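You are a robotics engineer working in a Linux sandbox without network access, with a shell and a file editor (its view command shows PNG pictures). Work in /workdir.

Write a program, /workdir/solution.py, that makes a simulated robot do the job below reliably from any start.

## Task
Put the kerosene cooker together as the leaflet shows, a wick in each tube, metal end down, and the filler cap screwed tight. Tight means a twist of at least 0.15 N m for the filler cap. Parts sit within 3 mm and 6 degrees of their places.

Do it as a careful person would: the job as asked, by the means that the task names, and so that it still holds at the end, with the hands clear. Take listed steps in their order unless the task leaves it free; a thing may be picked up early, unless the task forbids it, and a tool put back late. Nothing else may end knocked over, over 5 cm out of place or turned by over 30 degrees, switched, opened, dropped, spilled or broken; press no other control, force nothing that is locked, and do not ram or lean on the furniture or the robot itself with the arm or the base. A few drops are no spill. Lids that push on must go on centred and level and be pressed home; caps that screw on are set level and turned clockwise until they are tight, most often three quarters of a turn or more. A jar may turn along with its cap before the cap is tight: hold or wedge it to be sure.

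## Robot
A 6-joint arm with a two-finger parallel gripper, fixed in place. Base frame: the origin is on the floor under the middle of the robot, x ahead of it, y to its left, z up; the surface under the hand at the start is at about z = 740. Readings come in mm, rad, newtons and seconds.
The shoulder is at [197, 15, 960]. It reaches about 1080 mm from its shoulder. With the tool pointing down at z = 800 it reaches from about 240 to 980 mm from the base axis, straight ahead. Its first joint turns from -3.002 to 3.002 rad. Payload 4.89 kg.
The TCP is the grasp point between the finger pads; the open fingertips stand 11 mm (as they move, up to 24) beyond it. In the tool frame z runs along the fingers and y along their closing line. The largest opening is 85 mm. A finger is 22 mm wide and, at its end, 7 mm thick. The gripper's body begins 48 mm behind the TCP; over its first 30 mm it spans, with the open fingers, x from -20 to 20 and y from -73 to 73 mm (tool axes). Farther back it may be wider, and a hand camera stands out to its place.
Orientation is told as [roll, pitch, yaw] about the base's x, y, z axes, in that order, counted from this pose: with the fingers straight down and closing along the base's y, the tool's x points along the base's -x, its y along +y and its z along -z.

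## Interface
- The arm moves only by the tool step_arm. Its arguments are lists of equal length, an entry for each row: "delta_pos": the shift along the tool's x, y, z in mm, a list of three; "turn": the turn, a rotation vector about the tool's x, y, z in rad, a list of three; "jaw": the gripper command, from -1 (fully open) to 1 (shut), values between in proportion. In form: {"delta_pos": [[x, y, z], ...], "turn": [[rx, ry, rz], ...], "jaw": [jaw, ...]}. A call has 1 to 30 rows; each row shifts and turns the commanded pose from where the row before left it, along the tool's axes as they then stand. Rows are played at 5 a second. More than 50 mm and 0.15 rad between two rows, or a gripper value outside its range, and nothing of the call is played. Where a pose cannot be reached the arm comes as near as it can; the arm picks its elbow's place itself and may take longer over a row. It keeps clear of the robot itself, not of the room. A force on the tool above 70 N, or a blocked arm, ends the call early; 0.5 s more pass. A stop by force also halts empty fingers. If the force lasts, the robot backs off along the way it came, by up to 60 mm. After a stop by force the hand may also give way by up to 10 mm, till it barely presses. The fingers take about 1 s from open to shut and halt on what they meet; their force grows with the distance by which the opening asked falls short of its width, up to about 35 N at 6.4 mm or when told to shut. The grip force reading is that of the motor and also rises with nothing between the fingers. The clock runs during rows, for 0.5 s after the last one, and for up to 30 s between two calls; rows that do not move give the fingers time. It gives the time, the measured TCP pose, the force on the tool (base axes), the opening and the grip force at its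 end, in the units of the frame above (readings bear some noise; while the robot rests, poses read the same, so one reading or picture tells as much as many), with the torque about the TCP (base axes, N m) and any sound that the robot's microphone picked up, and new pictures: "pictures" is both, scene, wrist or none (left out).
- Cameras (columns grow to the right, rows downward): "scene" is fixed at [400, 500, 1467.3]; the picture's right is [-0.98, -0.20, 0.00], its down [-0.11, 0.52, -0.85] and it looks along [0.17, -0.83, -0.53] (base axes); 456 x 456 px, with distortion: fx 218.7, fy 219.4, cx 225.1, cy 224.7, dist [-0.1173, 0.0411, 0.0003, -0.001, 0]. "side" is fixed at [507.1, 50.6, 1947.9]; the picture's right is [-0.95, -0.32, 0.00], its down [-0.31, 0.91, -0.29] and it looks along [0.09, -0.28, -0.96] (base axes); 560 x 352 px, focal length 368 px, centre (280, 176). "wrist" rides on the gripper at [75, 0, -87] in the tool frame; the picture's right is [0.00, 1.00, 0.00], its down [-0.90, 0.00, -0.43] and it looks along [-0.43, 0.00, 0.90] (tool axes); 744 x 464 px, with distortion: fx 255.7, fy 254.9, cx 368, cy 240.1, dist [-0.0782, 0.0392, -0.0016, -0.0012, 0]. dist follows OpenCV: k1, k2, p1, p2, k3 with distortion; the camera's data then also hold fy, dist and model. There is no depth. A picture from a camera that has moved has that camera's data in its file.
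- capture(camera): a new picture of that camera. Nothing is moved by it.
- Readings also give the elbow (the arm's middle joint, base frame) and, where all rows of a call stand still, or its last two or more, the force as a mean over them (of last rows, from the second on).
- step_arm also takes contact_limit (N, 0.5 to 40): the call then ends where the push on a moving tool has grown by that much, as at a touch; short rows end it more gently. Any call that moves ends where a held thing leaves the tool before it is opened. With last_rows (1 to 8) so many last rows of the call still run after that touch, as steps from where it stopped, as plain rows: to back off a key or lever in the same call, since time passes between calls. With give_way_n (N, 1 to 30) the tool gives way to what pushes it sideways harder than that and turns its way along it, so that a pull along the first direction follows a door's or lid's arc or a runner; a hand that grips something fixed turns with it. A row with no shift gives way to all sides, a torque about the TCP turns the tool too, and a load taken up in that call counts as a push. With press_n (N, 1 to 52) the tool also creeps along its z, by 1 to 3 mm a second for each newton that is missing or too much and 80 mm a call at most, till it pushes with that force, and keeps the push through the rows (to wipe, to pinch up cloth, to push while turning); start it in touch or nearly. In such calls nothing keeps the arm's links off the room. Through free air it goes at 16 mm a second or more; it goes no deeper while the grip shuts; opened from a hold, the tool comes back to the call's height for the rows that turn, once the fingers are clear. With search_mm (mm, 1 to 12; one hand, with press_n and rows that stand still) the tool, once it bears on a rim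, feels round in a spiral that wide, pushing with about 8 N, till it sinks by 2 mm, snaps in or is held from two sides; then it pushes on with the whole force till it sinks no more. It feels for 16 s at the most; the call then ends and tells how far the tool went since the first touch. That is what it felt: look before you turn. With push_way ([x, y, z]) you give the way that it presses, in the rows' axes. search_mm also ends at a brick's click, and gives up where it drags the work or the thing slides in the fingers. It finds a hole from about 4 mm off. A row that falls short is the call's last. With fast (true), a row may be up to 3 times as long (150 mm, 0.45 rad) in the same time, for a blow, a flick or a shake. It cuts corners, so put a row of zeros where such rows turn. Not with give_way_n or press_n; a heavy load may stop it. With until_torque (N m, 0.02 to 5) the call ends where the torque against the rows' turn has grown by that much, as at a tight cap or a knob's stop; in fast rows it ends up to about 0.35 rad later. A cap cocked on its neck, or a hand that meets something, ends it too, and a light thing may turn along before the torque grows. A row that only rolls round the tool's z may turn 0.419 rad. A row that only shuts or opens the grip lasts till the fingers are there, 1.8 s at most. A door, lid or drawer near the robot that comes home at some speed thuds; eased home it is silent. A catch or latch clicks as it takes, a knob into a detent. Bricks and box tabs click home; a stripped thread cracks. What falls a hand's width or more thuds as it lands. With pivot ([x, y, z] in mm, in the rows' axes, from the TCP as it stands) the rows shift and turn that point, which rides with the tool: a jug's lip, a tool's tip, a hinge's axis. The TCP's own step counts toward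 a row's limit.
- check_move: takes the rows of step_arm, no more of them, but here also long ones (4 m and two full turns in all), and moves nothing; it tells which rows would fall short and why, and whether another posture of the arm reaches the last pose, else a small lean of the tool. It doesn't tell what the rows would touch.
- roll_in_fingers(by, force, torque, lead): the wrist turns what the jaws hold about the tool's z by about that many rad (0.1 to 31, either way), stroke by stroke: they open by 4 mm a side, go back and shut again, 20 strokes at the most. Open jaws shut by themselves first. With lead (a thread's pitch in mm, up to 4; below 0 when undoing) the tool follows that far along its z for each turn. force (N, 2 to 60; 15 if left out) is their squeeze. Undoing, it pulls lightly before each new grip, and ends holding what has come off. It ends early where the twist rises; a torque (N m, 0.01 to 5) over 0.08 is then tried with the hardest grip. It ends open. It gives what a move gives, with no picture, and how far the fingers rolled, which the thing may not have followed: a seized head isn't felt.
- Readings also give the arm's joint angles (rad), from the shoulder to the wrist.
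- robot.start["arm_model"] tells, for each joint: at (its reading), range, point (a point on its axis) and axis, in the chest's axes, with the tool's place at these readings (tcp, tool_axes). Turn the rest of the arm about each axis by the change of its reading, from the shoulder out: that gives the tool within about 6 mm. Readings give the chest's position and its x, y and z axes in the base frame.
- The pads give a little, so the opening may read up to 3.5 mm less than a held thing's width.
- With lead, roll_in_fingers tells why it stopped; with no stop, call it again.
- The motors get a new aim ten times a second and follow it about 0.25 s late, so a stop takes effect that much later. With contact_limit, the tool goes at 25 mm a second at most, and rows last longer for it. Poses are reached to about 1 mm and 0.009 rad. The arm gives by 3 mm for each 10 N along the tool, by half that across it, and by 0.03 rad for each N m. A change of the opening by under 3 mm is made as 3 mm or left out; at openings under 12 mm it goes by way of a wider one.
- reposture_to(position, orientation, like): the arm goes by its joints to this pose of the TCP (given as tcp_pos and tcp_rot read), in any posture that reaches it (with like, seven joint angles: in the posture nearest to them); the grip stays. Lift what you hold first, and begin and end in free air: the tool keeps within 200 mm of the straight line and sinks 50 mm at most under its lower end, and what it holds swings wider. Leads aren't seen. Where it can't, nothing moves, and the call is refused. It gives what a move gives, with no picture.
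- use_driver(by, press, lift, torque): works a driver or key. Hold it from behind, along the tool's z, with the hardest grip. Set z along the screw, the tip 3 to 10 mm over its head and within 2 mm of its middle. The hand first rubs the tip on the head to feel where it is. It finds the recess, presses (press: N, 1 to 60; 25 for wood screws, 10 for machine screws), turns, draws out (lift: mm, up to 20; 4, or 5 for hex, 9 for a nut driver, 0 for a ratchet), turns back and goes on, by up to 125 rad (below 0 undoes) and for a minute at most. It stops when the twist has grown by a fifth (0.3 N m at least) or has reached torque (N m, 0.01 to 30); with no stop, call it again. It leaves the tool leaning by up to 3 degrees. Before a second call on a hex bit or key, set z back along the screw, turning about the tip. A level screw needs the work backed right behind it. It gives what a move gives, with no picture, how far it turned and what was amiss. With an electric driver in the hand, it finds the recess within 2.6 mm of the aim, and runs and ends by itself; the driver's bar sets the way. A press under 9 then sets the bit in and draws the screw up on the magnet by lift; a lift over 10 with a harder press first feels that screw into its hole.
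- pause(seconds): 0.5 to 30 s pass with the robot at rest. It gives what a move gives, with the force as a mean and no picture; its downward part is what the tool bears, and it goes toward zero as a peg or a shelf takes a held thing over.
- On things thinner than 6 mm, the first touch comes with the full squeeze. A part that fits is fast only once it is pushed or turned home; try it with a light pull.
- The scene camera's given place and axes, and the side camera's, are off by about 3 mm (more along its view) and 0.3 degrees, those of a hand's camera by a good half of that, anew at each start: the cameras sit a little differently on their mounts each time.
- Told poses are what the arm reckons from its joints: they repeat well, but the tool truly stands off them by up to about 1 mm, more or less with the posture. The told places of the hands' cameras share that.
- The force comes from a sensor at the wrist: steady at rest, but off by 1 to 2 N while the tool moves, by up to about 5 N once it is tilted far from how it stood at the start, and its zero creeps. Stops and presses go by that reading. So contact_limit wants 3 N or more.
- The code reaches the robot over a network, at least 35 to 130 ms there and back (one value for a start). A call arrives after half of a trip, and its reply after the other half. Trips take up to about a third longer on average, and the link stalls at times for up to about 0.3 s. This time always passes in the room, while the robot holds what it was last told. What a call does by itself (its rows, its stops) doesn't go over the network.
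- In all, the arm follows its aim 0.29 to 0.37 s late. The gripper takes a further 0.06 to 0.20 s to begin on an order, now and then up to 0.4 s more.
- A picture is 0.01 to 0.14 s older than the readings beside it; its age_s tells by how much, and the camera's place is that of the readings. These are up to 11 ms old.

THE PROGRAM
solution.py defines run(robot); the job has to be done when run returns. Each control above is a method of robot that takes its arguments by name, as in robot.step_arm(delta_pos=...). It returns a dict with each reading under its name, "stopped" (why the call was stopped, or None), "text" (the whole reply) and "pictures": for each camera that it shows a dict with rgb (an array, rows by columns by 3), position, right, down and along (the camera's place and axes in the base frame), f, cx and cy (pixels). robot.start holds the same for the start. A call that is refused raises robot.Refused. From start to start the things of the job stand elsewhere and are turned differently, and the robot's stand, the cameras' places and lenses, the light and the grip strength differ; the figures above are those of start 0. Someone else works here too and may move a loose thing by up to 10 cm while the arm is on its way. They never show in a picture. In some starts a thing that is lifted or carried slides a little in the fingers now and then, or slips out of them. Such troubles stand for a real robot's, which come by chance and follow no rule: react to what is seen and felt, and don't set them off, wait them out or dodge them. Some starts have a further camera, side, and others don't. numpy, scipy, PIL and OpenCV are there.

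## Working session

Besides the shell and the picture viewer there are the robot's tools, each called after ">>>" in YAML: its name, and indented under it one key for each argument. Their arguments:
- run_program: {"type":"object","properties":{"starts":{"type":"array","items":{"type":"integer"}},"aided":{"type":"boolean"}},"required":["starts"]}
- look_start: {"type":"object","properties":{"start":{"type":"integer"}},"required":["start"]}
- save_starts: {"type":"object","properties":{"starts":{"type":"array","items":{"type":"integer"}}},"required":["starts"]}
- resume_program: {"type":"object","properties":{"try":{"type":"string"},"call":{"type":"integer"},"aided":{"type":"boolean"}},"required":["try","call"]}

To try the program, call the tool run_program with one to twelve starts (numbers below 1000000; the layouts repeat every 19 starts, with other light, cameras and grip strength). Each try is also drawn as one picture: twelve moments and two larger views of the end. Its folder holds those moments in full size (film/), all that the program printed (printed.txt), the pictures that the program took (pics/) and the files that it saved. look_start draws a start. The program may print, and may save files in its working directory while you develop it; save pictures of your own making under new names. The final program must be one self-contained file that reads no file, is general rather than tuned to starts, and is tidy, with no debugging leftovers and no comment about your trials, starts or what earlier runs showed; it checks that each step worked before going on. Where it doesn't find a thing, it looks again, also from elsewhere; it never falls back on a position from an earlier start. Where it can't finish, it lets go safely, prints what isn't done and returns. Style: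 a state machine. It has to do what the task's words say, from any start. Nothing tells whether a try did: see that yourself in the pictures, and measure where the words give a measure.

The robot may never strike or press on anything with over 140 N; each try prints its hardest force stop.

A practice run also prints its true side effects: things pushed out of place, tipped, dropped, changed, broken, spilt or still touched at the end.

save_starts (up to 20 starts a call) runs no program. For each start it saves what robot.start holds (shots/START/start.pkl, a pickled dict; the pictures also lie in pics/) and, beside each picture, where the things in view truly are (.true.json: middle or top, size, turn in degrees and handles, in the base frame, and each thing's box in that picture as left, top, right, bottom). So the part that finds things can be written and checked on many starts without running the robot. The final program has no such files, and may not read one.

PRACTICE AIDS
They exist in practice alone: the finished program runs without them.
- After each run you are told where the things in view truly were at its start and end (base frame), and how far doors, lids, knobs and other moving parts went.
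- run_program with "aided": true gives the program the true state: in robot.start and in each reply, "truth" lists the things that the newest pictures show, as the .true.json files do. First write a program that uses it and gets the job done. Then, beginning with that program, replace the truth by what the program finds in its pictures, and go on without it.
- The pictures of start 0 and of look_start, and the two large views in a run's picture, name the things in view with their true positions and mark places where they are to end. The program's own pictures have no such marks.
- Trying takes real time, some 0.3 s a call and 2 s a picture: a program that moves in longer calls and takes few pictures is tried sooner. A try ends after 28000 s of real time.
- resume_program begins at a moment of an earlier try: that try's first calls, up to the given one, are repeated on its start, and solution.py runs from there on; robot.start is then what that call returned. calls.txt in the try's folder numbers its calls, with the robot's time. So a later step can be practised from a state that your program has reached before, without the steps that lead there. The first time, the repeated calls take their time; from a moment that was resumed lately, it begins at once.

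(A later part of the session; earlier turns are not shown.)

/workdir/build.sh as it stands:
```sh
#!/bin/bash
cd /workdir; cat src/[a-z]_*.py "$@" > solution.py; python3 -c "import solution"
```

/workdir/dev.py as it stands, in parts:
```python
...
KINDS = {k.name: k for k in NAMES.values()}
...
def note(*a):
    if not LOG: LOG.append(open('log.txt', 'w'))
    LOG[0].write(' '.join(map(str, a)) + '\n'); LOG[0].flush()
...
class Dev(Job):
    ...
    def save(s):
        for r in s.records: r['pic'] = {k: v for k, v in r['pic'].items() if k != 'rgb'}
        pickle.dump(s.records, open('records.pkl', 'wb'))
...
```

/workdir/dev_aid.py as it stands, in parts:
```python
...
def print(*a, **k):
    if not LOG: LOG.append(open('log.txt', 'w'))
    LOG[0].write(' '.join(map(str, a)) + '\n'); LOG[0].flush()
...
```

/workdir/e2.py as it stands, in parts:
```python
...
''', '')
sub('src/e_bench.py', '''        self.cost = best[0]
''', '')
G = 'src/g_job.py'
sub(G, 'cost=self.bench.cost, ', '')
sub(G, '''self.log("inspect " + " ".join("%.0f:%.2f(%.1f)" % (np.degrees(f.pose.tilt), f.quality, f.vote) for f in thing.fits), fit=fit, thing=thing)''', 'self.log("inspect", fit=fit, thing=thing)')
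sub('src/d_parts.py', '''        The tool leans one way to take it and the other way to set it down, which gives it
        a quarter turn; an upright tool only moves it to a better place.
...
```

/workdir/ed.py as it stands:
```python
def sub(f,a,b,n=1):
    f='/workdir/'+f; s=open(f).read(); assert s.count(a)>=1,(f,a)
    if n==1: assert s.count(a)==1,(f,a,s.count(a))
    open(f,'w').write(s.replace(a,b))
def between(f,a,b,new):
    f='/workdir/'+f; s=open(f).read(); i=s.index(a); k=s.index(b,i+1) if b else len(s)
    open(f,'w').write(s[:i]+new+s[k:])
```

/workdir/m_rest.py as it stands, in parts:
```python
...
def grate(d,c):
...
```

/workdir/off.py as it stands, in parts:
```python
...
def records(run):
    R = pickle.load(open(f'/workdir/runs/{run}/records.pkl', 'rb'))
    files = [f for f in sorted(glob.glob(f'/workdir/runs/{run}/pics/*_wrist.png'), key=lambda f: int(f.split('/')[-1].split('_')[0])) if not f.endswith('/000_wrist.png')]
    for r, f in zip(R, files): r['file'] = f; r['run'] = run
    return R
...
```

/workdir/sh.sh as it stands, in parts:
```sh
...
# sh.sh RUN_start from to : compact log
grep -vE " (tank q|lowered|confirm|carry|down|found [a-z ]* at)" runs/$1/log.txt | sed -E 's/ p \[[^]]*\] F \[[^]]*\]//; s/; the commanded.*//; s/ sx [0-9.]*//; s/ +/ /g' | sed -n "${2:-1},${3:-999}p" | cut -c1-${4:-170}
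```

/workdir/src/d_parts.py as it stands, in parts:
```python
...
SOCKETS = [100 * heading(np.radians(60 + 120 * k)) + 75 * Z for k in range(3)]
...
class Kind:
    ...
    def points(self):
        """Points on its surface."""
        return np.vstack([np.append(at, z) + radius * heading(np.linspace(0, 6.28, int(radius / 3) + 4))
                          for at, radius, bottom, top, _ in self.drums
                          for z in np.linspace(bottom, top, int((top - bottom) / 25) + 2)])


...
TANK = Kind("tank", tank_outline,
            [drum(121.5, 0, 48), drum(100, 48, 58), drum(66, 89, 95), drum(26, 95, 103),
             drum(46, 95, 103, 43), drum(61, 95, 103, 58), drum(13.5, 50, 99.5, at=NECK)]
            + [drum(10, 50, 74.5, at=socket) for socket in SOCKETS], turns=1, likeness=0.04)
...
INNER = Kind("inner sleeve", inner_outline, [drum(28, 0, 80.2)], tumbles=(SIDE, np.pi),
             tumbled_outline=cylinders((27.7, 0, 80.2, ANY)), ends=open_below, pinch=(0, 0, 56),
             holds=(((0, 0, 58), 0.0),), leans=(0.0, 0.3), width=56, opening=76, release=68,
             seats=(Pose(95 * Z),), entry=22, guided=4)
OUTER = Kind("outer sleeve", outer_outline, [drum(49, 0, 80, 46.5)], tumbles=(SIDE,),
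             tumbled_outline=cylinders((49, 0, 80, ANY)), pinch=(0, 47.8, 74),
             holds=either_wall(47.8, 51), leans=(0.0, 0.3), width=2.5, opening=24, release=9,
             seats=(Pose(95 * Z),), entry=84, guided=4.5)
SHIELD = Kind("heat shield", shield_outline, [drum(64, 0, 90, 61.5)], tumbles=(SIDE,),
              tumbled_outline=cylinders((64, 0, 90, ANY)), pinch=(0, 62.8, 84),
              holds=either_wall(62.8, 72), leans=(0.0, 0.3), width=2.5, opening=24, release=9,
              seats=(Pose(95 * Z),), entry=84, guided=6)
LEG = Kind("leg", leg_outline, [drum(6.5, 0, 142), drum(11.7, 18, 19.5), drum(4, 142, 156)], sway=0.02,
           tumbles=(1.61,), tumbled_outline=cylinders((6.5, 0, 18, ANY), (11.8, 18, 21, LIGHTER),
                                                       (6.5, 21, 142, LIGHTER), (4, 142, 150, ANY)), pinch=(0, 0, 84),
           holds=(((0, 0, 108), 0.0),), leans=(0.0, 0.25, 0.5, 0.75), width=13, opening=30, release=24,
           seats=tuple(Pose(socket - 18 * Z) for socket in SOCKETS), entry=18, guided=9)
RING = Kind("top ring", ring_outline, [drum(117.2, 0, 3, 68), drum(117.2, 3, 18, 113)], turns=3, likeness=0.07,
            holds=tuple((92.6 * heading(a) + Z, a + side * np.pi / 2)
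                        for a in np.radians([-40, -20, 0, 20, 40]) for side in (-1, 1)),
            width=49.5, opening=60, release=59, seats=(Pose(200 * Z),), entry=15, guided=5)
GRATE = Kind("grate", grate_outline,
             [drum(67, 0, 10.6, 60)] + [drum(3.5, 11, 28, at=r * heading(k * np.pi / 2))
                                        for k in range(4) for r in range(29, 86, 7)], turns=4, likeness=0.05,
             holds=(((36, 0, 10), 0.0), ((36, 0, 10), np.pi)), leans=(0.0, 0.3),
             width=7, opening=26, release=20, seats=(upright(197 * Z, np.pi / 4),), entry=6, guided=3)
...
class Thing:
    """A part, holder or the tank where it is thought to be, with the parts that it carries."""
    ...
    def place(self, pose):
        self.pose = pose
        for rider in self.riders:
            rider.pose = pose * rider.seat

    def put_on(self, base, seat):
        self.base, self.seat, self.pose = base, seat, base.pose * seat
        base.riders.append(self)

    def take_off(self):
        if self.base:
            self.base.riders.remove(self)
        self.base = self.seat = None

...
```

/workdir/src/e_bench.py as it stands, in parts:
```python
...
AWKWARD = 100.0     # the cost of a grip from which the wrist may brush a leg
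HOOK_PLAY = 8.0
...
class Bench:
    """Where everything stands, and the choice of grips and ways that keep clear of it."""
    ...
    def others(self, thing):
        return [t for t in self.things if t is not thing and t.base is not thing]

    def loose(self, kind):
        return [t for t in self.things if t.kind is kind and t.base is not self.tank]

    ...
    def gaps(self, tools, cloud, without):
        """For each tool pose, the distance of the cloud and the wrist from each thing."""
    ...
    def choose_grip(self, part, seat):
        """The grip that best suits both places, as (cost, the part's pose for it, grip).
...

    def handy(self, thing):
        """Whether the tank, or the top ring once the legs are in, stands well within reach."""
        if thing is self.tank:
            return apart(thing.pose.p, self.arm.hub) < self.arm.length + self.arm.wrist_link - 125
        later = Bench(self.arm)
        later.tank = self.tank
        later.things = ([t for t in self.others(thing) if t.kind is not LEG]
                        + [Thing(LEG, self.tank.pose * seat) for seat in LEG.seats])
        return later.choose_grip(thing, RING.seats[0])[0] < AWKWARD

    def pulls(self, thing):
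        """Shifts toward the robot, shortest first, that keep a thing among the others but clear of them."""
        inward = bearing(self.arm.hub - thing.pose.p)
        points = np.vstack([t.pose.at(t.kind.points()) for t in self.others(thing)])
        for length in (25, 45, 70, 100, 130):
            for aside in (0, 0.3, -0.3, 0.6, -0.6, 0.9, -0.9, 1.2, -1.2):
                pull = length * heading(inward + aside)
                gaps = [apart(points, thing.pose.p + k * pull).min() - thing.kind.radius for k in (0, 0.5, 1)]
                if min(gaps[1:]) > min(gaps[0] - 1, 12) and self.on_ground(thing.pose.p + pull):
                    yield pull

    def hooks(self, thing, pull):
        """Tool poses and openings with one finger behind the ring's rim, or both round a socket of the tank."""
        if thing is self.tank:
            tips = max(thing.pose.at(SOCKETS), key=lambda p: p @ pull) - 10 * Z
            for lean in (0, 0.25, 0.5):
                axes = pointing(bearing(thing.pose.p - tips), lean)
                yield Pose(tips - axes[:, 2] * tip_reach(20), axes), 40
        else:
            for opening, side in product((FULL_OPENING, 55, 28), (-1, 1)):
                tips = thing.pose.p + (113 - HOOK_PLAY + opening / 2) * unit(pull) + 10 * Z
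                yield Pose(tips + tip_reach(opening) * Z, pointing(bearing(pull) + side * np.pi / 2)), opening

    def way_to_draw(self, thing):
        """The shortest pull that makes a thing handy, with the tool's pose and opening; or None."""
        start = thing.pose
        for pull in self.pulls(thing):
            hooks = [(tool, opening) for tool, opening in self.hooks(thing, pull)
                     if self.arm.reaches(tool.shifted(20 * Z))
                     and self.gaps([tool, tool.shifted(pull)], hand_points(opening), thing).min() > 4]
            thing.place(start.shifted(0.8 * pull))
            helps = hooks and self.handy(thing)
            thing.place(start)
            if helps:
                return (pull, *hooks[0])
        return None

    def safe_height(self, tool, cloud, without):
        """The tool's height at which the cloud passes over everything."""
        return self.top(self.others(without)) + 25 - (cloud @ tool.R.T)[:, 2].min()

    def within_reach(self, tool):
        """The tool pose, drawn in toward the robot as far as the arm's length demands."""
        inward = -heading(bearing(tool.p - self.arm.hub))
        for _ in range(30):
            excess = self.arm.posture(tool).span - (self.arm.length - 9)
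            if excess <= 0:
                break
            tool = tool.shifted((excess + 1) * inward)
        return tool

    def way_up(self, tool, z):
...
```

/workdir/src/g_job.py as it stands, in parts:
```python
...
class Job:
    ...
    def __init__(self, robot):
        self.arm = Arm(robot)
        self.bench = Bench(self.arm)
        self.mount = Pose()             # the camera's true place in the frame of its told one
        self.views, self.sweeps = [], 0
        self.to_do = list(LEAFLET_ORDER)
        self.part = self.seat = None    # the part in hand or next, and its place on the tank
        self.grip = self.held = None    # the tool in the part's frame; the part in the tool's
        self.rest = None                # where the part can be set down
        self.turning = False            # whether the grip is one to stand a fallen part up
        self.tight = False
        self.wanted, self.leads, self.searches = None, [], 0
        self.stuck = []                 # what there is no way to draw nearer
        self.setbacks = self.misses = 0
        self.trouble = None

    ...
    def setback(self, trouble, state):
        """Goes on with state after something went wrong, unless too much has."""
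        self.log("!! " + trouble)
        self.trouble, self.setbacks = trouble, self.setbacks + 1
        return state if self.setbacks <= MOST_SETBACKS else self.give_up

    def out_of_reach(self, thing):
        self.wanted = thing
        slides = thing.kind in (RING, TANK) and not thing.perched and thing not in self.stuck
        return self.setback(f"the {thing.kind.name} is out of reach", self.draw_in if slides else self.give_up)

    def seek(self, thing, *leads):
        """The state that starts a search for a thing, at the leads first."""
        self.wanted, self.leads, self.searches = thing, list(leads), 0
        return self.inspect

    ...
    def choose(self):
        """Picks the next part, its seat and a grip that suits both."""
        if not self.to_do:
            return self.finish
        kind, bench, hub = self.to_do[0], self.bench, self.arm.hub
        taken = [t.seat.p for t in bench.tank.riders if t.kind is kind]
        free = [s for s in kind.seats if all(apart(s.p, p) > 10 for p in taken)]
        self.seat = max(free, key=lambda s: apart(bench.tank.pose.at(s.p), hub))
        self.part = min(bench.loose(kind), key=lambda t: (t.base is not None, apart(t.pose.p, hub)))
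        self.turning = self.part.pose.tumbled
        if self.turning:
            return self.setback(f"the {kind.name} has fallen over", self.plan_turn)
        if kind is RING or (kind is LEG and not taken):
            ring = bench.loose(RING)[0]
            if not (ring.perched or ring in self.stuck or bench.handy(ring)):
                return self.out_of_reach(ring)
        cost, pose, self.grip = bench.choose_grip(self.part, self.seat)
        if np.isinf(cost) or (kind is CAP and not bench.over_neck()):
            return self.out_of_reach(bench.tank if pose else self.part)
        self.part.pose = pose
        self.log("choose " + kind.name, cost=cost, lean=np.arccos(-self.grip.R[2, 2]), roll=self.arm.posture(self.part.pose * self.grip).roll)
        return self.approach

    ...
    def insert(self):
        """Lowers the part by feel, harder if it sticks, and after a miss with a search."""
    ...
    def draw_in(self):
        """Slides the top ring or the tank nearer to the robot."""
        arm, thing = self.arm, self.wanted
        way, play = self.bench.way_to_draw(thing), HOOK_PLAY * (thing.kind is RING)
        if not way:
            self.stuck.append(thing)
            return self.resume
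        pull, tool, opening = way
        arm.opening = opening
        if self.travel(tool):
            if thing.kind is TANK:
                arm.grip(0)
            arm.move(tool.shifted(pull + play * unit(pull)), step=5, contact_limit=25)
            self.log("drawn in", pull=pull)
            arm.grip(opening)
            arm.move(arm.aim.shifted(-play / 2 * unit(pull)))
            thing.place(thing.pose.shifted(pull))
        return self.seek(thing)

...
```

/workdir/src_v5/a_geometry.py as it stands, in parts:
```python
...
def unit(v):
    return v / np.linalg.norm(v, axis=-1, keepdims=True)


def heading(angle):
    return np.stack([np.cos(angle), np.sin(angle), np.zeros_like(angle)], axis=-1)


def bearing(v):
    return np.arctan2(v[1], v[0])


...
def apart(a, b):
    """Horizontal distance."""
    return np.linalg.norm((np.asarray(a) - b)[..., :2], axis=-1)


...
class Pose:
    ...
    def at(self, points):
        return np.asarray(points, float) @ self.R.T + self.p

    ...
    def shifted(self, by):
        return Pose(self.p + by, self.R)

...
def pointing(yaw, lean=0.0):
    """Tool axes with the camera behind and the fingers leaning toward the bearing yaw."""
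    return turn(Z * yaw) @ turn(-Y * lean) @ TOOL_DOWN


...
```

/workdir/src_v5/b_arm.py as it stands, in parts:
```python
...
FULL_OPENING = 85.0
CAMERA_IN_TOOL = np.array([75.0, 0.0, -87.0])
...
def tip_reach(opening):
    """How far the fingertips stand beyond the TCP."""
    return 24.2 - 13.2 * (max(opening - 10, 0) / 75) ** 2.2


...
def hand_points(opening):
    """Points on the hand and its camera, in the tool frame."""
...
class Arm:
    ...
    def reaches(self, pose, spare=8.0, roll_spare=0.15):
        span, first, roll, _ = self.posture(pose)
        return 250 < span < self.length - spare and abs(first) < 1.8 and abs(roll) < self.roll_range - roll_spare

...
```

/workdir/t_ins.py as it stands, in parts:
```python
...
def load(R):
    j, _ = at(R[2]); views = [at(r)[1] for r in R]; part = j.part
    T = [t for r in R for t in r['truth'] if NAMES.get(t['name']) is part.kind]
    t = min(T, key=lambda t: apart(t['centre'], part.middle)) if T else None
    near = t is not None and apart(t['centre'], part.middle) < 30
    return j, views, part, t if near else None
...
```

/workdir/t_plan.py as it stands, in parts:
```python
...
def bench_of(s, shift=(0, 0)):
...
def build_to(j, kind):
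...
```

```bash
cd /workdir && cat runs/025_start146/log.txt | sed -E 's/; the commanded.*//; s/ sx [0-9.]*//; s/ +/ /g' | sed -n '155,170p' | cut -c1-220; grep -A12 "choose top ring" runs/025_start144/log.txt | sed -E 's/; the commanded.*//; s/ sx [0-9.]*//; s/ +/ /g' | head -14| cut -c1-200; sed -n '234,250p' runs/025_start146/calls.txt | cut -c1-200; cat > t_q.py <<'E'
from off import *
R = records('025_start146')
for r in R:
    T = {t['name']: t for t in r['truth']}
    if 'top ring' in T and (r['n'] < 30 or r['n'] > 170): print(r['n'], r['by'], T['top ring']['centre'])
E
./build.sh dev.py; python3 t_q.py | tail -12
```

```text
 235 566.2 choose top ring cost 475.29 lean 0.0 roll 0.99
 238 579.9 locate q 0.66 n 187 d [-0.7 0.3 -0. ] r [ 0. -0. 0.1] | true-fit [ 0.1 -1.5 0. ] tilt 0 (0.0) z [740.0, 758.0]
 241 584.9 down p [ 960.9 -136.4 761.8] F [ 0. -0.2 0.3] w 59.7 g 0.1 err [-0.2 0.4 -0.2]
 242 586.6 table p [ 960.8 -136.6 759.5] F [ 0.2 -0.9 0.5] w 59.7 g 0.1
 244 589.2 shut p [ 961.2 -136.8 762.6] F [-0.5 0.2 3. ] w 42.1 g 1.4
 246 591.8 !! the fingers missed the top ring p [ 961.1 -136.6 798.8] F [-0.2 0.2 -1. ] w 59.9 g 0.0
 252 603.0 found leads likeness [0.4] tilts [0.]
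 252 603.0 found top ring at [1118.2 -56.7 740. ]
 252 603.0 !! the top ring is out of reach p [ 906. -94.5 1040.4] F [-0.5 -0.1 -0.1] w 59.9 g 0.0
 208 473.0 choose top ring cost 28.3 lean 0.0 roll -0.25
 211 487.3 locate q 0.62 n 190 d [-0.9 0.2 0. ] r [ 0. 0. -0.] | true-fit [ 1.5 -1.1 -0. ] tilt 0 (0.0) z [740.0, 758.0]
 216 494.8 down p [941.8 122.4 761.5] F [-0.8 0.7 1.4] w 60.5 g 0.0 err [ 0.1 0.3 -0.5]
 217 496.5 table p [941.9 122.4 759.7] F [-1.3 0.2 2.1] w 60.8 g 0.6
 219 499.2 shut p [942.1 121.4 763. ] F [-0.4 -1.7 4.4] w 41.9 g 1.1
 221 502.3 !! the fingers missed the top ring p [941.9 122.9 799.3] F [-0.1 0.2 0.4] w 60.8 g 0.1
 227 516.0 found leads likeness [0.5] tilts [0.]
 227 516.0 found top ring at [955.5 -64.6 740. ]
 227 516.0 choose top ring cost 28.72 lean 0.0 roll -0.37
 230 530.6 locate q 0.52 n 192 d [-0.2 0. 0. ] r [ 0. 0. -0.1] | true-fit [ 1.7 -0.4 -0. ] tilt 0 (0.0) z [740.0, 758.0]
 235 538.0 down p [933.1 25.3 762.5] F [-0.9 0.6 0.9] w 60.5 g 0.0 err [-0.3 -0.1 0.5]
 236 540.0 table p [933. 25.2 759.7] F [-0.4 0.1 1. ] w 60.8 g 0.1
 239 544.7 shut p [933.3 25.3 761.9] F [-0.2 -0.8 4.6] w 49.6 g 42.6
 240 546.2 carry cost 4.85 roll 0.31
234 566.2 s step_arm
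235 566.2 s capture
236 570.5 s step_arm
237 579.9 s step_arm
238 579.9 s capture
239 581.1 s step_arm
240 582.2 s step_arm
241 584.9 s step_arm
242 586.6 s step_arm
243 587.7 s step_arm
244 589.2 s step_arm
245 590.7 s step_arm
246 591.8 s step_arm
247 594.9 s step_arm
248 594.9 s capture
249 598.8 s step_arm
250 598.9 s capture
205 aim [1050.0, -112.0, 749.0]
209 confirm [1050.0, -112.0, 749.0]
212 check [1050.0, -112.0, 749.0]
215 locate [1050.0, -112.0, 749.0]
223 aim [1050.0, -112.0, 749.0]
227 aim [1050.0, -112.0, 749.0]
232 confirm [1050.0, -112.0, 749.0]
235 check [1050.0, -112.0, 749.0]
238 locate [1050.0, -112.0, 749.0]
248 look_from [1118.0, -57.0, 749.0]
250 look_from [1118.0, -57.0, 749.0]
252 look_from [1118.0, -57.0, 749.0]
```

View /workdir/runs/025_start146/film.png

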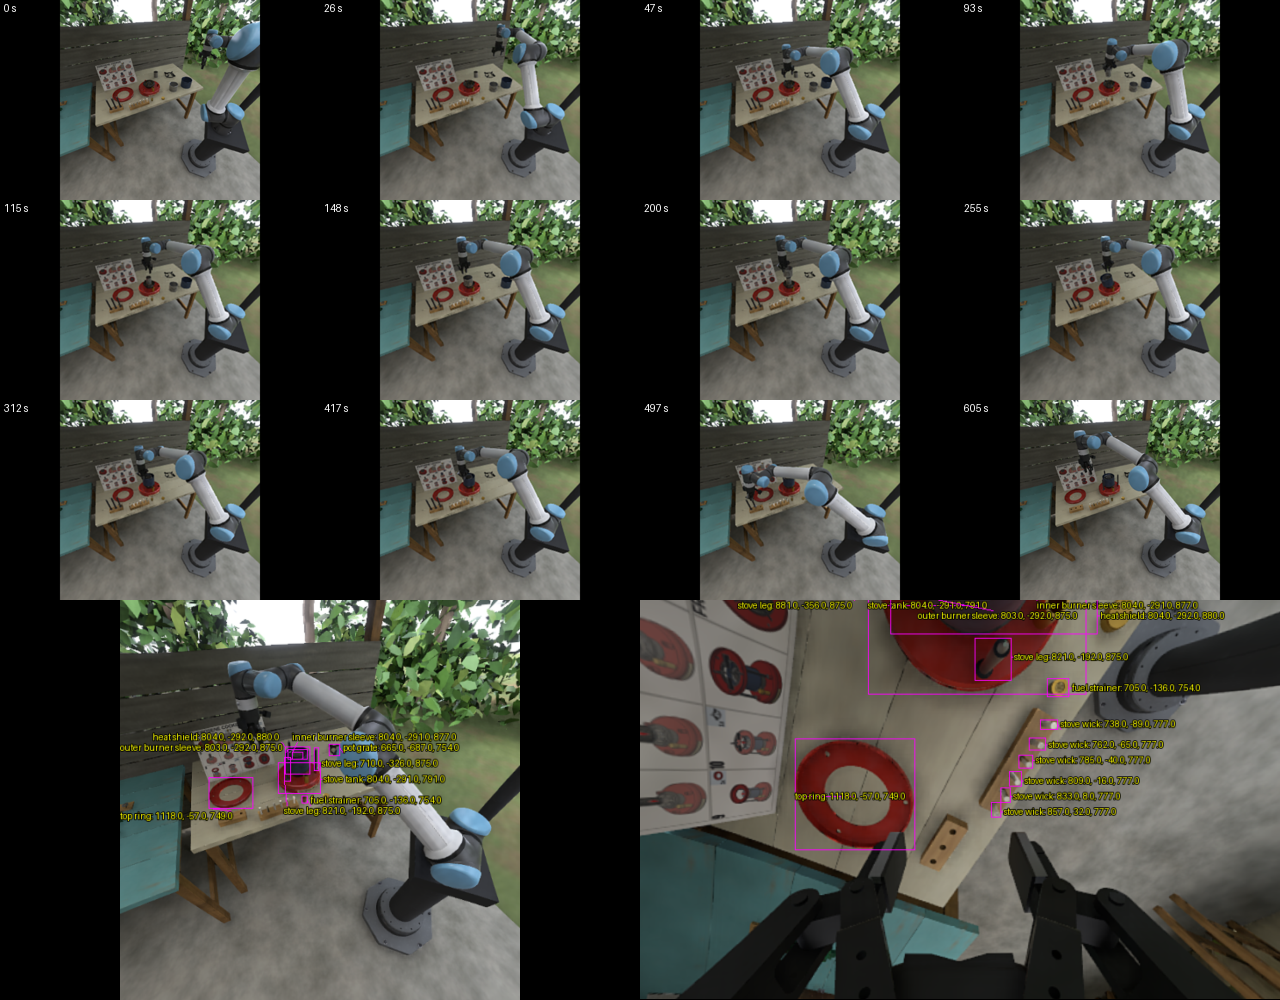

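```bash
cd /workdir && cat > t_mv.py <<'E'
import pickle, glob, numpy as np
for f in sorted(glob.glob('runs/0[12]*/records.pkl')):
    if f[5:8] in ('011','012','016','017','018','019','020','022'): continue
    R = pickle.load(open(f, 'rb')); last = {}; out = []
    for r in R:
        st = r['state']; held = st['things'][st['part']][0] if st.get('part') is not None else None
        for t in r['truth']:
            n = t['name']
            if n in ('stove wick', 'stove leg'): continue
            c = np.array(t['centre'])
            if n in last and 25 < np.linalg.norm(c[:2] - last[n][:2]) < 115 and abs(c[2] - last[n][2]) < 2 and c[2] < 800:
                d = np.hypot(c[0] - 60, c[1]) - np.hypot(last[n][0] - 60, last[n][1])
                out.append(f"{n}@{r['n']}({np.linalg.norm(c - last[n]):.0f},out{d:.0f})")
            last[n] = c
    print(f[5:-12], ' '.join(out))
E
python3 t_mv.py | awk 'NF>1{print} {n++} END{print n, "runs"}'
```

```text
010_start17 stove tank@19(65,out59) filler cap@72(86,out74) inner burner sleeve@309(39,out28)
013_start16 outer burner sleeve@288(98,out19)
013_start3 outer burner sleeve@231(92,out-6)
014_start27 top ring@348(37,out-37)
014_start35 top ring@329(34,out-26)
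015_start42 top ring@333(25,out-25)
015_start51 top ring@288(68,out-64)
015_start53 filler cap@67(31,out14)
015_start54 top ring@301(45,out-42)
021_start102 inner burner sleeve@197(89,out-1)
021_start105 filler cap@56(88,out73)
021_start107 fuel strainer@30(69,out-55)
023_start121 stove tank@35(47,out45)
023_start122 stove tank@35(57,out53) stove tank@63(73,out-70)
023_start124 stove tank@35(46,out44) outer burner sleeve@219(86,out85)
023_start130 stove tank@35(51,out48)
024_start137 pot grate@323(64,out-10)
024_start142 outer burner sleeve@69(99,out92)
024_start144 heat shield@110(57,out-51)
025_start144 top ring@223(96,out-6)
025_start146 top ring@248(87,out63)
48 runs
```

```bash
cd /workdir && cat t_plan3.py; cat layouts.py | head -30
```

```text
from t_plan import *
for s, shift in ((8, (70, 38)), (8, (-18, 78))):
    j = bench_of(s, shift); b = j.bench; build_to(j, LEG); ring = b.loose(RING)[0]
    print([(t.kind.name, t.pose.p[:2].round()) for t in b.things if not t.base and t.kind is not LEG])
    for pull in b.pulls(ring):
        print(pull, [(b.arm.reaches(t.shifted(20 * Z)), b.gaps([t, t.shifted(pull)], hand_points(85), ring).min().round()) for t in b.hooks(ring, pull)])
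# true layouts of the 19 starts, gathered from shots/ and run records
import pickle, glob, json, re, os
out = {}
for d in sorted(glob.glob('/workdir/runs/01[1-4]_*/records.pkl')):
    s = int(re.search(r'start(\d+)', d).group(1))
    try: R = pickle.load(open(d, 'rb'))
    except Exception: continue
    seen = {}
    for r in R[:8]:
        for t in r.get('truth', []): seen[(t['name'], round(t['centre'][0] / 8), round(t['centre'][1] / 8))] = t
    if len(seen) >= len(out.get(s % 19, [])): out[s % 19] = list(seen.values())
for s in range(19):
    if s not in out:
        seen = {}
        for f in glob.glob(f'/workdir/shots/{s}/pics/*.true.json'):
            J = json.load(open(f)); J = J if isinstance(J, list) else J.get('things', J)
            for t in J: seen[(t['name'], round(t['centre'][0] / 8), round(t['centre'][1] / 8))] = t
        out[s] = list(seen.values())
pickle.dump(out, open('/workdir/layouts.pkl', 'wb'))
print({s: len(v) for s, v in sorted(out.items())})
```

```bash
cd /workdir && cat t_plan.py
```

```text
from off import *
import time
LAY = pickle.load(open('/workdir/layouts.pkl', 'rb'))
def bench_of(s, shift=(0, 0)):
    j = Dev(Stub()); b = j.bench
    for t in LAY[s]:
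        if t['name'] in NAMES:
            k = NAMES[t['name']]
            th = Thing(k, upright([*t['centre'][:2], t['foot_top_z'][0]], np.radians(t['yaw'] - (0 if k is WICK_HOLDER else 90)))); b.things.append(th)
            if k is TANK: b.tank = th; th.place(th.pose.shifted([*shift, 0]))
    b.mark_ground(); return j
def build_to(j, kind):
    b = j.bench
    for k in LEAFLET_ORDER:
        if k is kind: break
        L = b.loose(k)
        if not L: continue
        n = sum(r.kind is k for r in b.tank.riders)
        L[0].take_off(); L[0].put_on(b.tank, k.seats[n])
if __name__ == '__main__':
  for s in range(19):
    line = f'{s:2d}'
    for kind in (RING, GRATE):
        j = bench_of(s); b = j.bench; build_to(j, kind)
        if not b.loose(kind): line += f' | {kind.name} ?'; continue
        part = b.loose(kind)[0]
        cost, pose, grip = b.choose_grip(part, kind.seats[0])
        line += f' | {kind.name} dist {apart(part.pose.p, j.arm.hub):.0f} cost {cost:.0f}'
        if pose is not None:
            tool = pose * grip; w = np.array(j.arm.posture(tool)[2])
            line += ' wrist %.0f' % min((from_drums(t.pose.local(w), t.kind.drums).min() for t in b.others(part)))
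    print(line, '| tank', apart(b.tank.pose.p, j.arm.hub).round())
```

```bash
cd /workdir && cat > t_moved.py <<'E'
from t_plan import *
import collections
kinds = [KINDS[a] for a in sys.argv[1].split(',')]
for kind in kinds:
    bad = []; n = 0; awk = []; t0 = time.time()
    for s in range(19):
        for a in np.radians([0, 50, -50, 100, -100]):
            j = bench_of(s); b = j.bench
            if not b.loose(kind): continue
            part = b.loose(kind)[0]
            if kind is RING:
                build_to(j, LEG)
                if not b.handy(part):
                    way = b.way_to_draw(part)
                    if way: part.place(part.pose.shifted(way[0]))
                for k, L in enumerate(b.loose(LEG)): L.take_off(); L.put_on(b.tank, LEG.seats[k])
            else: build_to(j, kind)
            part.place(part.pose.shifted(100 * heading(bearing(part.pose.p - j.arm.hub) + a)))
            pts = np.vstack([t.pose.at(t.kind.points()) for t in b.others(part)])
            if apart(pts, part.pose.p).min() < kind.radius + 10: continue
            n += 1; pulls = 0
            while kind is RING and not b.handy(part) and pulls < 3:
                way = b.way_to_draw(part)
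                if not way: break
                part.place(part.pose.shifted(way[0])); pulls += 1
            cost, pose, grip = b.choose_grip(part, kind.seats[0])
            tag = f'{s}/{np.degrees(a):.0f}:{apart(part.pose.p, j.arm.hub):.0f}'
            if np.isinf(cost): bad.append(tag)
            elif cost > (100 if kind not in (OUTER, SHIELD) else 600): awk.append(tag + f'({cost:.0f})')
    print(kind.name, n, 'no grip', len(bad), bad, '\n   awkward', len(awk), awk, round(time.time() - t0), flush=True)
E
(python3 t_moved.py "strainer,filler cap,inner sleeve,outer sleeve" > /tmp/m1.txt &  python3 t_moved.py "heat shield,grate,top ring" > /tmp/m2.txt; wait); cat /tmp/m1.txt /tmp/m2.txt
```

```text
strainer 43 no grip 0 [] 
   awkward 43 ['0/50:708(240)', '1/-100:472(240)', '2/-50:658(242)', '2/100:580(241)', '3/50:693(290)', '3/-50:693(243)', '4/50:625(240)', '4/-50:625(272)', '4/100:548(240)', '5/100:553(240)', '6/50:630(242)', '6/100:552(240)', '6/-100:552(300)', '7/50:645(267)', '7/-50:645(277)', '8/100:604(240)', '9/0:647(250)', '9/-50:616(376)', '10/0:753(306)', '10/-50:722(240)', '10/100:644(241)', '11/50:543(240)', '11/-50:543(241)', '11/100:467(240)', '12/100:548(240)', '13/100:650(240)', '13/-100:650(268)', '14/50:592(246)', '14/100:515(240)', '14/-100:515(241)', '15/-50:557(247)', '15/100:481(240)', '15/-100:481(270)', '16/0:809(242)', '16/-50:777(307)', '16/100:698(242)', '16/-100:698(240)', '17/0:559(508)', '17/50:528(241)', '17/100:452(240)', '18/0:711(265)', '18/100:602(240)', '18/-100:602(240)'] 32
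filler cap 55 no grip 0 [] 
   awkward 55 ['0/50:656(366)', '0/100:579(251)', '0/-100:579(305)', '1/100:542(255)', '1/-100:542(686)', '2/100:608(250)', '2/-100:608(250)', '3/0:938(294)', '3/50:906(258)', '3/-50:906(250)', '3/-100:827(291)', '4/0:841(250)', '4/50:809(269)', '5/-100:563(250)', '6/0:528(296)', '6/50:498(678)', '6/100:422(250)', '7/100:562(250)', '7/-100:562(284)', '8/50:661(253)', '8/-50:661(320)', '8/100:583(253)', '9/50:526(390)', '9/-50:526(252)', '9/100:450(250)', '9/-100:450(272)', '10/50:708(250)', '10/-100:630(250)', '11/0:703(252)', '11/50:672(250)', '11/100:594(251)', '11/-100:594(313)', '12/0:616(557)', '12/50:585(252)', '12/100:508(252)', '12/-100:508(256)', '13/50:652(254)', '13/-50:652(251)', '13/100:574(250)', '13/-100:574(253)', '14/0:540(300)', '14/50:510(261)', '14/100:434(250)', '14/-100:434(282)', '15/50:648(252)', '16/0:673(251)', '16/50:642(255)', '16/-50:642(282)', '16/100:564(251)', '17/100:456(250)', '17/-100:456(251)', '18/50:595(254)', '18/-50:595(320)', '18/100:518(254)', '18/-100:518(695)'] 39
inner sleeve 64 no grip 3 ['13/0:1068', '13/50:1035', '13/-50:1035'] 
   awkward 0 [] 28
outer sleeve 69 no grip 0 [] 
   awkward 0 [] 104
heat shield 82 no grip 0 [] 
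   awkward 0 [] 119
grate 95 no grip 2 ['13/0:1016', '16/0:1022'] 
   awkward 0 [] 15
top ring 83 no grip 6 ['4/0:1078', '7/0:1088', '8/0:1092', '8/-50:1059', '16/0:1073', '18/0:1073'] 
   awkward 1 ['13/-50:994(833)'] 197
```

```bash
cd /workdir && cat > e3.py <<'E'
from ed import *
B = 'src/e_bench.py'; G = 'src/g_job.py'; P = 'src/d_parts.py'
between(B, '    def handy(self, thing):', '    def pulls(self, thing):', '''    def awkwardness(self, thing):
        """How hard it is to work at the tank, or to take the top ring once the legs are in."""
        distance = apart(thing.pose.p, self.arm.hub)
        if thing is self.tank:
            return 10 * distance * (distance > self.arm.length + self.arm.wrist_link - 125)
        later = Bench(self.arm)
        later.tank = self.tank
        later.things = ([t for t in self.others(thing) if t.kind is not LEG]
                        + [Thing(LEG, self.tank.pose * seat) for seat in LEG.seats])
        return min(later.choose_grip(thing, RING.seats[0])[0], 10 * distance)

''')
between(B, '    def hooks(self, thing, pull):', '    def safe_height(', '''    def hooks(self, thing, pull):
        """Tool poses and openings with the fingers behind the ring's rim, or round a socket of the tank."""
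        if thing is self.tank:
            tips = max(thing.pose.at(SOCKETS), key=lambda p: p @ pull) - 10 * Z
            for lean in (0, 0.25, 0.5):
                axes = pointing(bearing(thing.pose.p - tips), lean)
                yield Pose(tips - axes[:, 2] * tip_reach(20), axes), 40
        else:
            rim = thing.pose.p + (113 - HOOK_PLAY) * unit(pull)
            for opening, side in product((FULL_OPENING, 55, 28), (-1, 1)):
                tips = rim + opening / 2 * unit(pull) + 10 * Z
                yield Pose(tips + tip_reach(opening) * Z, pointing(bearing(pull) + side * np.pi / 2)), opening
            for lean in (0.2, 0.4, 0.6):
                axes = pointing(bearing(-pull), lean)
                corner = rim - 11 * np.tan(lean) * unit(pull) + 7 * Z
                yield Pose(corner - axes @ (11, 0, tip_reach(16)), axes), 16

    def way_to_draw(self, thing):
        """The shortest pull that makes a thing handy, else the one that helps most; None if none helps.

        It comes with the tool's pose and opening for it.
        """
        if thing.kind not in (RING, TANK) or thing.perched:
            return None
        start, best = thing.pose, (self.awkwardness(thing), None)
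        for pull in self.pulls(thing):
            if best[0] < AWKWARD:
                break
            hooks = [(tool, opening) for tool, opening in self.hooks(thing, pull)
                     if self.arm.reaches(tool.shifted(20 * Z))
                     and self.gaps([tool, tool.shifted(pull)], hand_points(opening), thing).min() > 4]
            if hooks:
                thing.place(start.shifted(0.8 * pull))
                cost = self.awkwardness(thing)
                thing.place(start)
                if cost < max(AWKWARD, best[0] - AWKWARD):
                    best = cost, (pull, *hooks[0])
        return best[1]

''')
sub(G, "        self.stuck = []                 # what there is no way to draw nearer\n", "        self.pull = None                # the way to draw the wanted thing nearer\n")
between(G, '    def out_of_reach(self, thing):', '    def seek(self', '''    def out_of_reach(self, thing):
        self.wanted, self.pull = thing, self.bench.way_to_draw(thing)
        return self.setback(f"the {thing.kind.name} is out of reach", self.draw_in if self.pull else self.give_up)

''')
sub(G, '''        if kind is RING or (kind is LEG and not taken):
            ring = bench.loose(RING)[0]
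            if not (ring.perched or ring in self.stuck or bench.handy(ring)):
                return self.out_of_reach(ring)
''', '''        if (kind is RING or (kind is LEG and not taken)) and self.setbacks < 4:
            self.wanted = bench.loose(RING)[0]
            self.pull = bench.way_to_draw(self.wanted)
            if self.pull:
                return self.setback("the top ring is hard to reach", self.draw_in)
''')
sub(G, '''        way, play = self.bench.way_to_draw(thing), HOOK_PLAY * (thing.kind is RING)
        if not way:
            self.stuck.append(thing)
            return self.resume
        pull, tool, opening = way
''', '''        (pull, tool, opening), play = self.pull, HOOK_PLAY * (thing.kind is RING)
''')
sub(P, 'holds=(((0, 0, 58), 0.0),), leans=(0.0, 0.3)', 'holds=(((0, 0, 58), 0.0),), leans=(0.0, 0.3, 0.6)')
sub(P, '((36, 0, 10), np.pi)), leans=(0.0, 0.3)', '((36, 0, 10), np.pi)), leans=(0.0, 0.3, 0.55)')
E
python3 e3.py; grep -n "handy\|stuck" src/*.py; ./build.sh dev.py
sed -i 's/if not b.handy(part):/if True:/; s/while kind is RING and not b.handy(part) and pulls < 3:/while kind is RING and pulls < 3:/' t_moved.py
python3 - <<'E'
import sys; sys.path.insert(0, '/workdir')
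from off import *
for lean in (0.2, 0.6):
    pull = np.array([-50., 0, 0]); rim = np.array([1000 - 105., 0, 740])
    axes = pointing(bearing(-pull), lean); corner = rim - 11 * np.tan(lean) * unit(pull) + 7 * Z
    T = Pose(corner - axes @ (11, 0, tip_reach(16)), axes)
    print(T.p, T.at([11, 0, tip_reach(16)]), T.at([-11, 0, tip_reach(16)]), T.at(CAMERA_IN_TOOL), T.at(hand_points(16))[:, 2].min())
E
(python3 t_moved.py "inner sleeve,grate" > /tmp/m1.txt &  python3 t_moved.py "top ring" > /tmp/m2.txt; wait); cat /tmp/m1.txt /tmp/m2.txt
```

```text
src/e_bench.py:114:        """Some places on the table with much room round them, at a handy distance."""
src/e_bench.py:198:        """The shortest pull that makes a thing handy, else the one that helps most; None if none helps.
src/g_job.py:354:        stuck = self.off_seat().p[2] > kind.guided and not self.lost_hold()
src/g_job.py:355:        if stuck and (kind in (OUTER, SHIELD) or self.misses in (1, 3, 4)):
[903.2   0.  772.9] [897.2   0.  747. ] [918.8   0.  751.4] [812.4   0.  843.2] 747.0
[898.    0.  773.1] [902.5   0.  747. ] [920.7   0.  759.4] [786.9   0.  802.6] 747.0
inner sleeve 64 no grip 1 ['13/0:1068'] 
   awkward 0 [] 30
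grate 95 no grip 0 [] 
   awkward 1 ['13/0:1016(102)'] 15
top ring 83 no grip 0 [] 
   awkward 0 [] 225
```

```bash
cd /workdir && cat > dev_hook.py <<'E'


class Hook(Dev):
    """Practice only: leaning hooks on the ring, and the largest leans for inner sleeve and grate."""
    def __init__(s, robot):
        Dev.__init__(s, robot); s.to_do = [INNER, OUTER, SHIELD, LEG, LEG, LEG, RING, GRATE]; s.leans = [8, 7, 6]
        INNER.leans = (0.6,); GRATE.leans = (0.55,)
    def choose(s):
        b = s.bench
        while s.leans:
            k = s.leans.pop(0); ring = b.loose(RING)[0]
            for pull in b.pulls(ring):
                tool, opening = list(b.hooks(ring, pull))[k]
                if b.arm.reaches(tool.shifted(20 * Z)) and b.gaps([tool, tool.shifted(pull)], hand_points(opening), ring).min() > 4:
                    s.wanted, s.pull = ring, (pull, tool, opening); note('HOOK', k, 'from', ring.pose.p, 'pull', pull)
                    return s.draw_in
            note('HOOK', k, 'none')
        return Dev.choose(s)
def run(robot):
    j = Hook(robot)
    try: j.run()
    finally: j.save()
E
./build.sh dev.py dev_hook.py
```

```text
(no output)
```

>>> run_program:
  starts: [146,140,141,149]
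  aided: true

```text
start 146: the program ran to its end; ended at 600 s after 274 calls; force stops 0; side effects: none; picture: runs/026_start146/film.png
truly, at the start (base frame, mm): stove tank middle [804.0, -291.0, 791.0], turned -130.0 degrees; inner burner sleeve middle [835.0, -580.0, 782.0], turned 98.0 degrees; outer burner sleeve middle [543.0, -392.0, 780.0], turned -120.0 degrees; heat shield middle [412.0, -525.0, 785.0], turned -135.0 degrees; stove leg middle [1018.0, 128.0, 828.0], turned -137.0 degrees; stove leg middle [985.0, 97.0, 828.0], turned -137.0 degrees; stove leg middle [952.0, 67.0, 828.0], turned -137.0 degrees; top ring middle [1050.0, -112.0, 749.0], turned -54.0 degrees; pot grate middle [665.0, -687.0, 754.0], turned -102.0 degrees; fuel strainer middle [705.0, -136.0, 754.0], turned -119.0 degrees; filler cap middle [606.0, -203.0, 748.0], turned 27.0 degrees
truly, at the end (base frame, mm): stove tank middle [804.0, -291.0, 791.0], turned -130.0 degrees; stove wick middle [857.0, 32.0, 777.0], turned -134.0 degrees; stove wick middle [833.0, 8.0, 777.0], turned -134.0 degrees; stove wick middle [809.0, -16.0, 777.0], turned -134.0 degrees; stove wick middle [785.0, -40.0, 777.0], turned -134.0 degrees; stove wick middle [762.0, -65.0, 777.0], turned -134.0 degrees; stove wick middle [738.0, -89.0, 777.0], turned -134.0 degrees; inner burner sleeve middle [804.0, -291.0, 877.0], turned 109.0 degrees; outer burner sleeve middle [803.0, -292.0, 875.0], turned -101.0 degrees; heat shield middle [804.0, -292.0, 880.0], turned -107.0 degrees; stove leg middle [710.0, -326.0, 875.0], turned -140.0 degrees; stove leg middle [820.0, -193.0, 875.0], turned 130.0 degrees; stove leg middle [880.0, -355.0, 875.0], turned 172.0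 degrees; top ring middle [803.0, -291.0, 949.0], turned -10.0 degrees; pot grate middle [803.0, -292.0, 951.0], turned 5.0 degrees; fuel strainer middle [705.0, -136.0, 754.0], turned -119.0 degrees
The cooker is put together and its filler cap is tight.

start 140: the program ran to its end; ended at 518 s after 236 calls; force stops 0; side effects: none; picture: runs/026_start140/film.png
truly, at the start (base frame, mm): stove tank middle [803.0, -184.0, 791.0], turned 47.0 degrees; stove wick middle [771.0, 94.0, 777.0], turned -137.0 degrees; stove wick middle [746.0, 71.0, 777.0], turned -137.0 degrees; stove wick middle [721.0, 47.0, 777.0], turned -137.0 degrees; stove wick middle [696.0, 24.0, 777.0], turned -137.0 degrees; stove wick middle [671.0, 1.0, 777.0], turned -137.0 degrees; stove wick middle [646.0, -22.0, 777.0], turned -137.0 degrees; inner burner sleeve middle [607.0, -332.0, 782.0], turned 159.0 degrees; outer burner sleeve middle [453.0, -264.0, 780.0], turned -48.0 degrees; heat shield middle [294.0, -510.0, 785.0], turned -105.0 degrees; stove leg middle [930.0, 192.0, 828.0], turned -151.0 degrees; stove leg middle [891.0, 171.0, 828.0], turned -151.0 degrees; stove leg middle [852.0, 149.0, 828.0], turned -151.0 degrees; top ring middle [1048.0, -12.0, 749.0], turned -142.0 degrees; pot grate middle [706.0, -500.0, 754.0], turned 98.0 degrees; fuel strainer middle [619.0, -137.0, 754.0], turned 1.0 degrees
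truly, at the end (base frame, mm): stove tank middle [803.0, -184.0, 791.0], turned 47.0 degrees; stove wick middle [771.0, 94.0, 777.0], turned -137.0 degrees; stove wick middle [746.0, 71.0, 777.0], turned -137.0 degrees; stove wick middle [721.0, 47.0, 777.0], turned -137.0 degrees; stove wick middle [696.0, 24.0, 777.0], turned -137.0 degrees; inner burner sleeve middle [803.0, -184.0, 878.0], turned -153.0 degrees; outer burner sleeve middle [802.0, -185.0, 875.0], turned -31.0 degrees; heat shield middle [802.0, -185.0, 880.0], turned -59.0 degrees; stove leg middle [728.0, -118.0, 875.0], turned 178.0 degrees; stove leg middle [780.0, -281.0, 875.0], turned -102.0 degrees; stove leg middle [898.0, -154.0, 875.0], turned -172.0 degrees; top ring middle [801.0, -184.0, 949.0], turned 168.0 degrees; pot grate middle [802.0, -185.0, 952.0], turned -177.0 degrees; fuel strainer middle [619.0, -137.0, 754.0], turned 1.0 degrees; filler cap middle [588.0, -214.0, 748.0], turned -144.0 degrees; wick holder middle [709.0, 36.0, 753.0], turned -137.0 degrees
The cooker is put together and its filler cap is tight.

start 141: the program ran to its end; ended at 523 s after 236 calls; force stops 0; side effects: none; picture: runs/026_start141/film.png
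truly, at the start (base frame, mm): stove tank middle [839.0, -223.0, 791.0], turned 148.0 degrees; stove wick middle [805.0, 68.0, 777.0], turned -129.0 degrees; stove wick middle [783.0, 41.0, 777.0], turned -129.0 degrees; stove wick middle [762.0, 15.0, 777.0], turned -129.0 degrees; stove wick middle [740.0, -11.0, 777.0], turned -129.0 degrees; stove wick middle [718.0, -37.0, 777.0], turned -129.0 degrees; stove wick middle [697.0, -64.0, 777.0], turned -129.0 degrees; inner burner sleeve middle [614.0, -304.0, 782.0], turned -39.0 degrees; outer burner sleeve middle [514.0, -354.0, 780.0], turned -45.0 degrees; heat shield middle [411.0, -461.0, 785.0], turned -115.0 degrees; stove leg middle [950.0, 182.0, 828.0], turned -136.0 degrees; stove leg middle [918.0, 150.0, 828.0], turned -136.0 degrees; stove leg middle [886.0, 119.0, 828.0], turned -136.0 degrees; top ring middle [1077.0, 12.0, 749.0], turned 166.0 degrees; pot grate middle [612.0, -626.0, 754.0], turned -4.0 degrees; fuel strainer middle [661.0, -117.0, 754.0], turned -44.0 degrees
truly, at the end (base frame, mm): stove tank middle [839.0, -223.0, 791.0], turned 148.0 degrees; stove wick middle [805.0, 68.0, 777.0], turned -129.0 degrees; stove wick middle [783.0, 41.0, 777.0], turned -129.0 degrees; stove wick middle [762.0, 15.0, 777.0], turned -129.0 degrees; stove wick middle [740.0, -11.0, 777.0], turned -129.0 degrees; stove wick middle [718.0, -37.0, 777.0], turned -129.0 degrees; inner burner sleeve middle [839.0, -224.0, 877.0], turned 32.0 degrees; outer burner sleeve middle [839.0, -224.0, 875.0], turned -15.0 degrees; heat shield middle [839.0, -223.0, 880.0], turned -75.0 degrees; stove leg middle [792.0, -135.0, 875.0], turned 178.0 degrees; stove leg middle [786.0, -308.0, 875.0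], turned -128.0 degrees; stove leg middle [938.0, -227.0, 875.0], turned -152.0 degrees; top ring middle [839.0, -224.0, 949.0], turned 148.0 degrees; pot grate middle [839.0, -223.0, 951.0], turned 103.0 degrees; fuel strainer middle [661.0, -117.0, 754.0], turned -44.0 degrees; filler cap middle [625.0, -177.0, 748.0], turned -43.0 degrees
The cooker is put together and its filler cap is tight.

start 149: the program ran to its end; ended at 1437 s after 455 calls; force stops 0; side effects: none; picture: runs/026_start149/film.png
truly, at the start (base frame, mm): stove tank middle [836.0, -297.0, 791.0], turned 124.0 degrees; stove wick middle [824.0, -49.0, 777.0], turned -137.0 degrees; stove wick middle [749.0, -118.0, 777.0], turned -137.0 degrees; stove wick middle [724.0, -141.0, 777.0], turned -137.0 degrees; stove wick middle [699.0, -164.0, 777.0], turned -137.0 degrees; inner burner sleeve middle [681.0, -551.0, 782.0], turned 111.0 degrees; outer burner sleeve middle [509.0, -387.0, 780.0], turned 30.0 degrees; heat shield middle [407.0, -552.0, 785.0], turned -126.0 degrees; stove leg middle [959.0, 124.0, 828.0], turned -126.0 degrees; stove leg middle [933.0, 88.0, 828.0], turned -126.0 degrees; stove leg middle [907.0, 51.0, 828.0], turned -126.0 degrees; top ring middle [1076.0, -50.0, 749.0], turned -48.0 degrees; pot grate middle [613.0, -738.0, 754.0], turned 11.0 degrees; fuel strainer middle [640.0, -407.0, 754.0], turned 47.0 degrees; filler cap middle [572.0, -256.0, 748.0], turned -170.0 degrees; wick holder middle [762.0, -107.0, 753.0], turned -137.0 degrees
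truly, at the end (base frame, mm): stove tank middle [836.0, -297.0, 791.0], turned 124.0 degrees; stove wick middle [749.0, -118.0, 777.0], turned -137.0 degrees; stove wick middle [724.0, -141.0, 777.0], turned -137.0 degrees; stove wick middle [699.0, -164.0, 777.0], turned -137.0 degrees; inner burner sleeve middle [710.0, -524.0, 768.0], turned -45.0 degrees; outer burner sleeve middle [509.0, -387.0, 780.0], turned 30.0 degrees; heat shield middle [407.0, -552.0, 785.0], turned -126.0 degrees; stove leg middle [959.0, 124.0, 828.0], turned -126.0 degrees; stove leg middle [933.0, 88.0, 828.0], turned -126.0 degrees; stove leg middle [907.0, 51.0, 828.0], turned -126.0 degrees; top ring middle [1001.0, -72.0, 749.0], turned -47.0 degrees; pot grate middle [613.0, -738.0, 754.0], turned 11.0 degrees; fuel strainer middle [640.0, -407.0, 754.0], turned 47.0 degrees; filler cap middle [572.0, -256.0, 748.0], turned -170.0 degrees
Stopped: the inner sleeve has fallen over. Not put in: inner sleeve, outer sleeve, heat shield, leg, leg, leg, top ring, grate.
```

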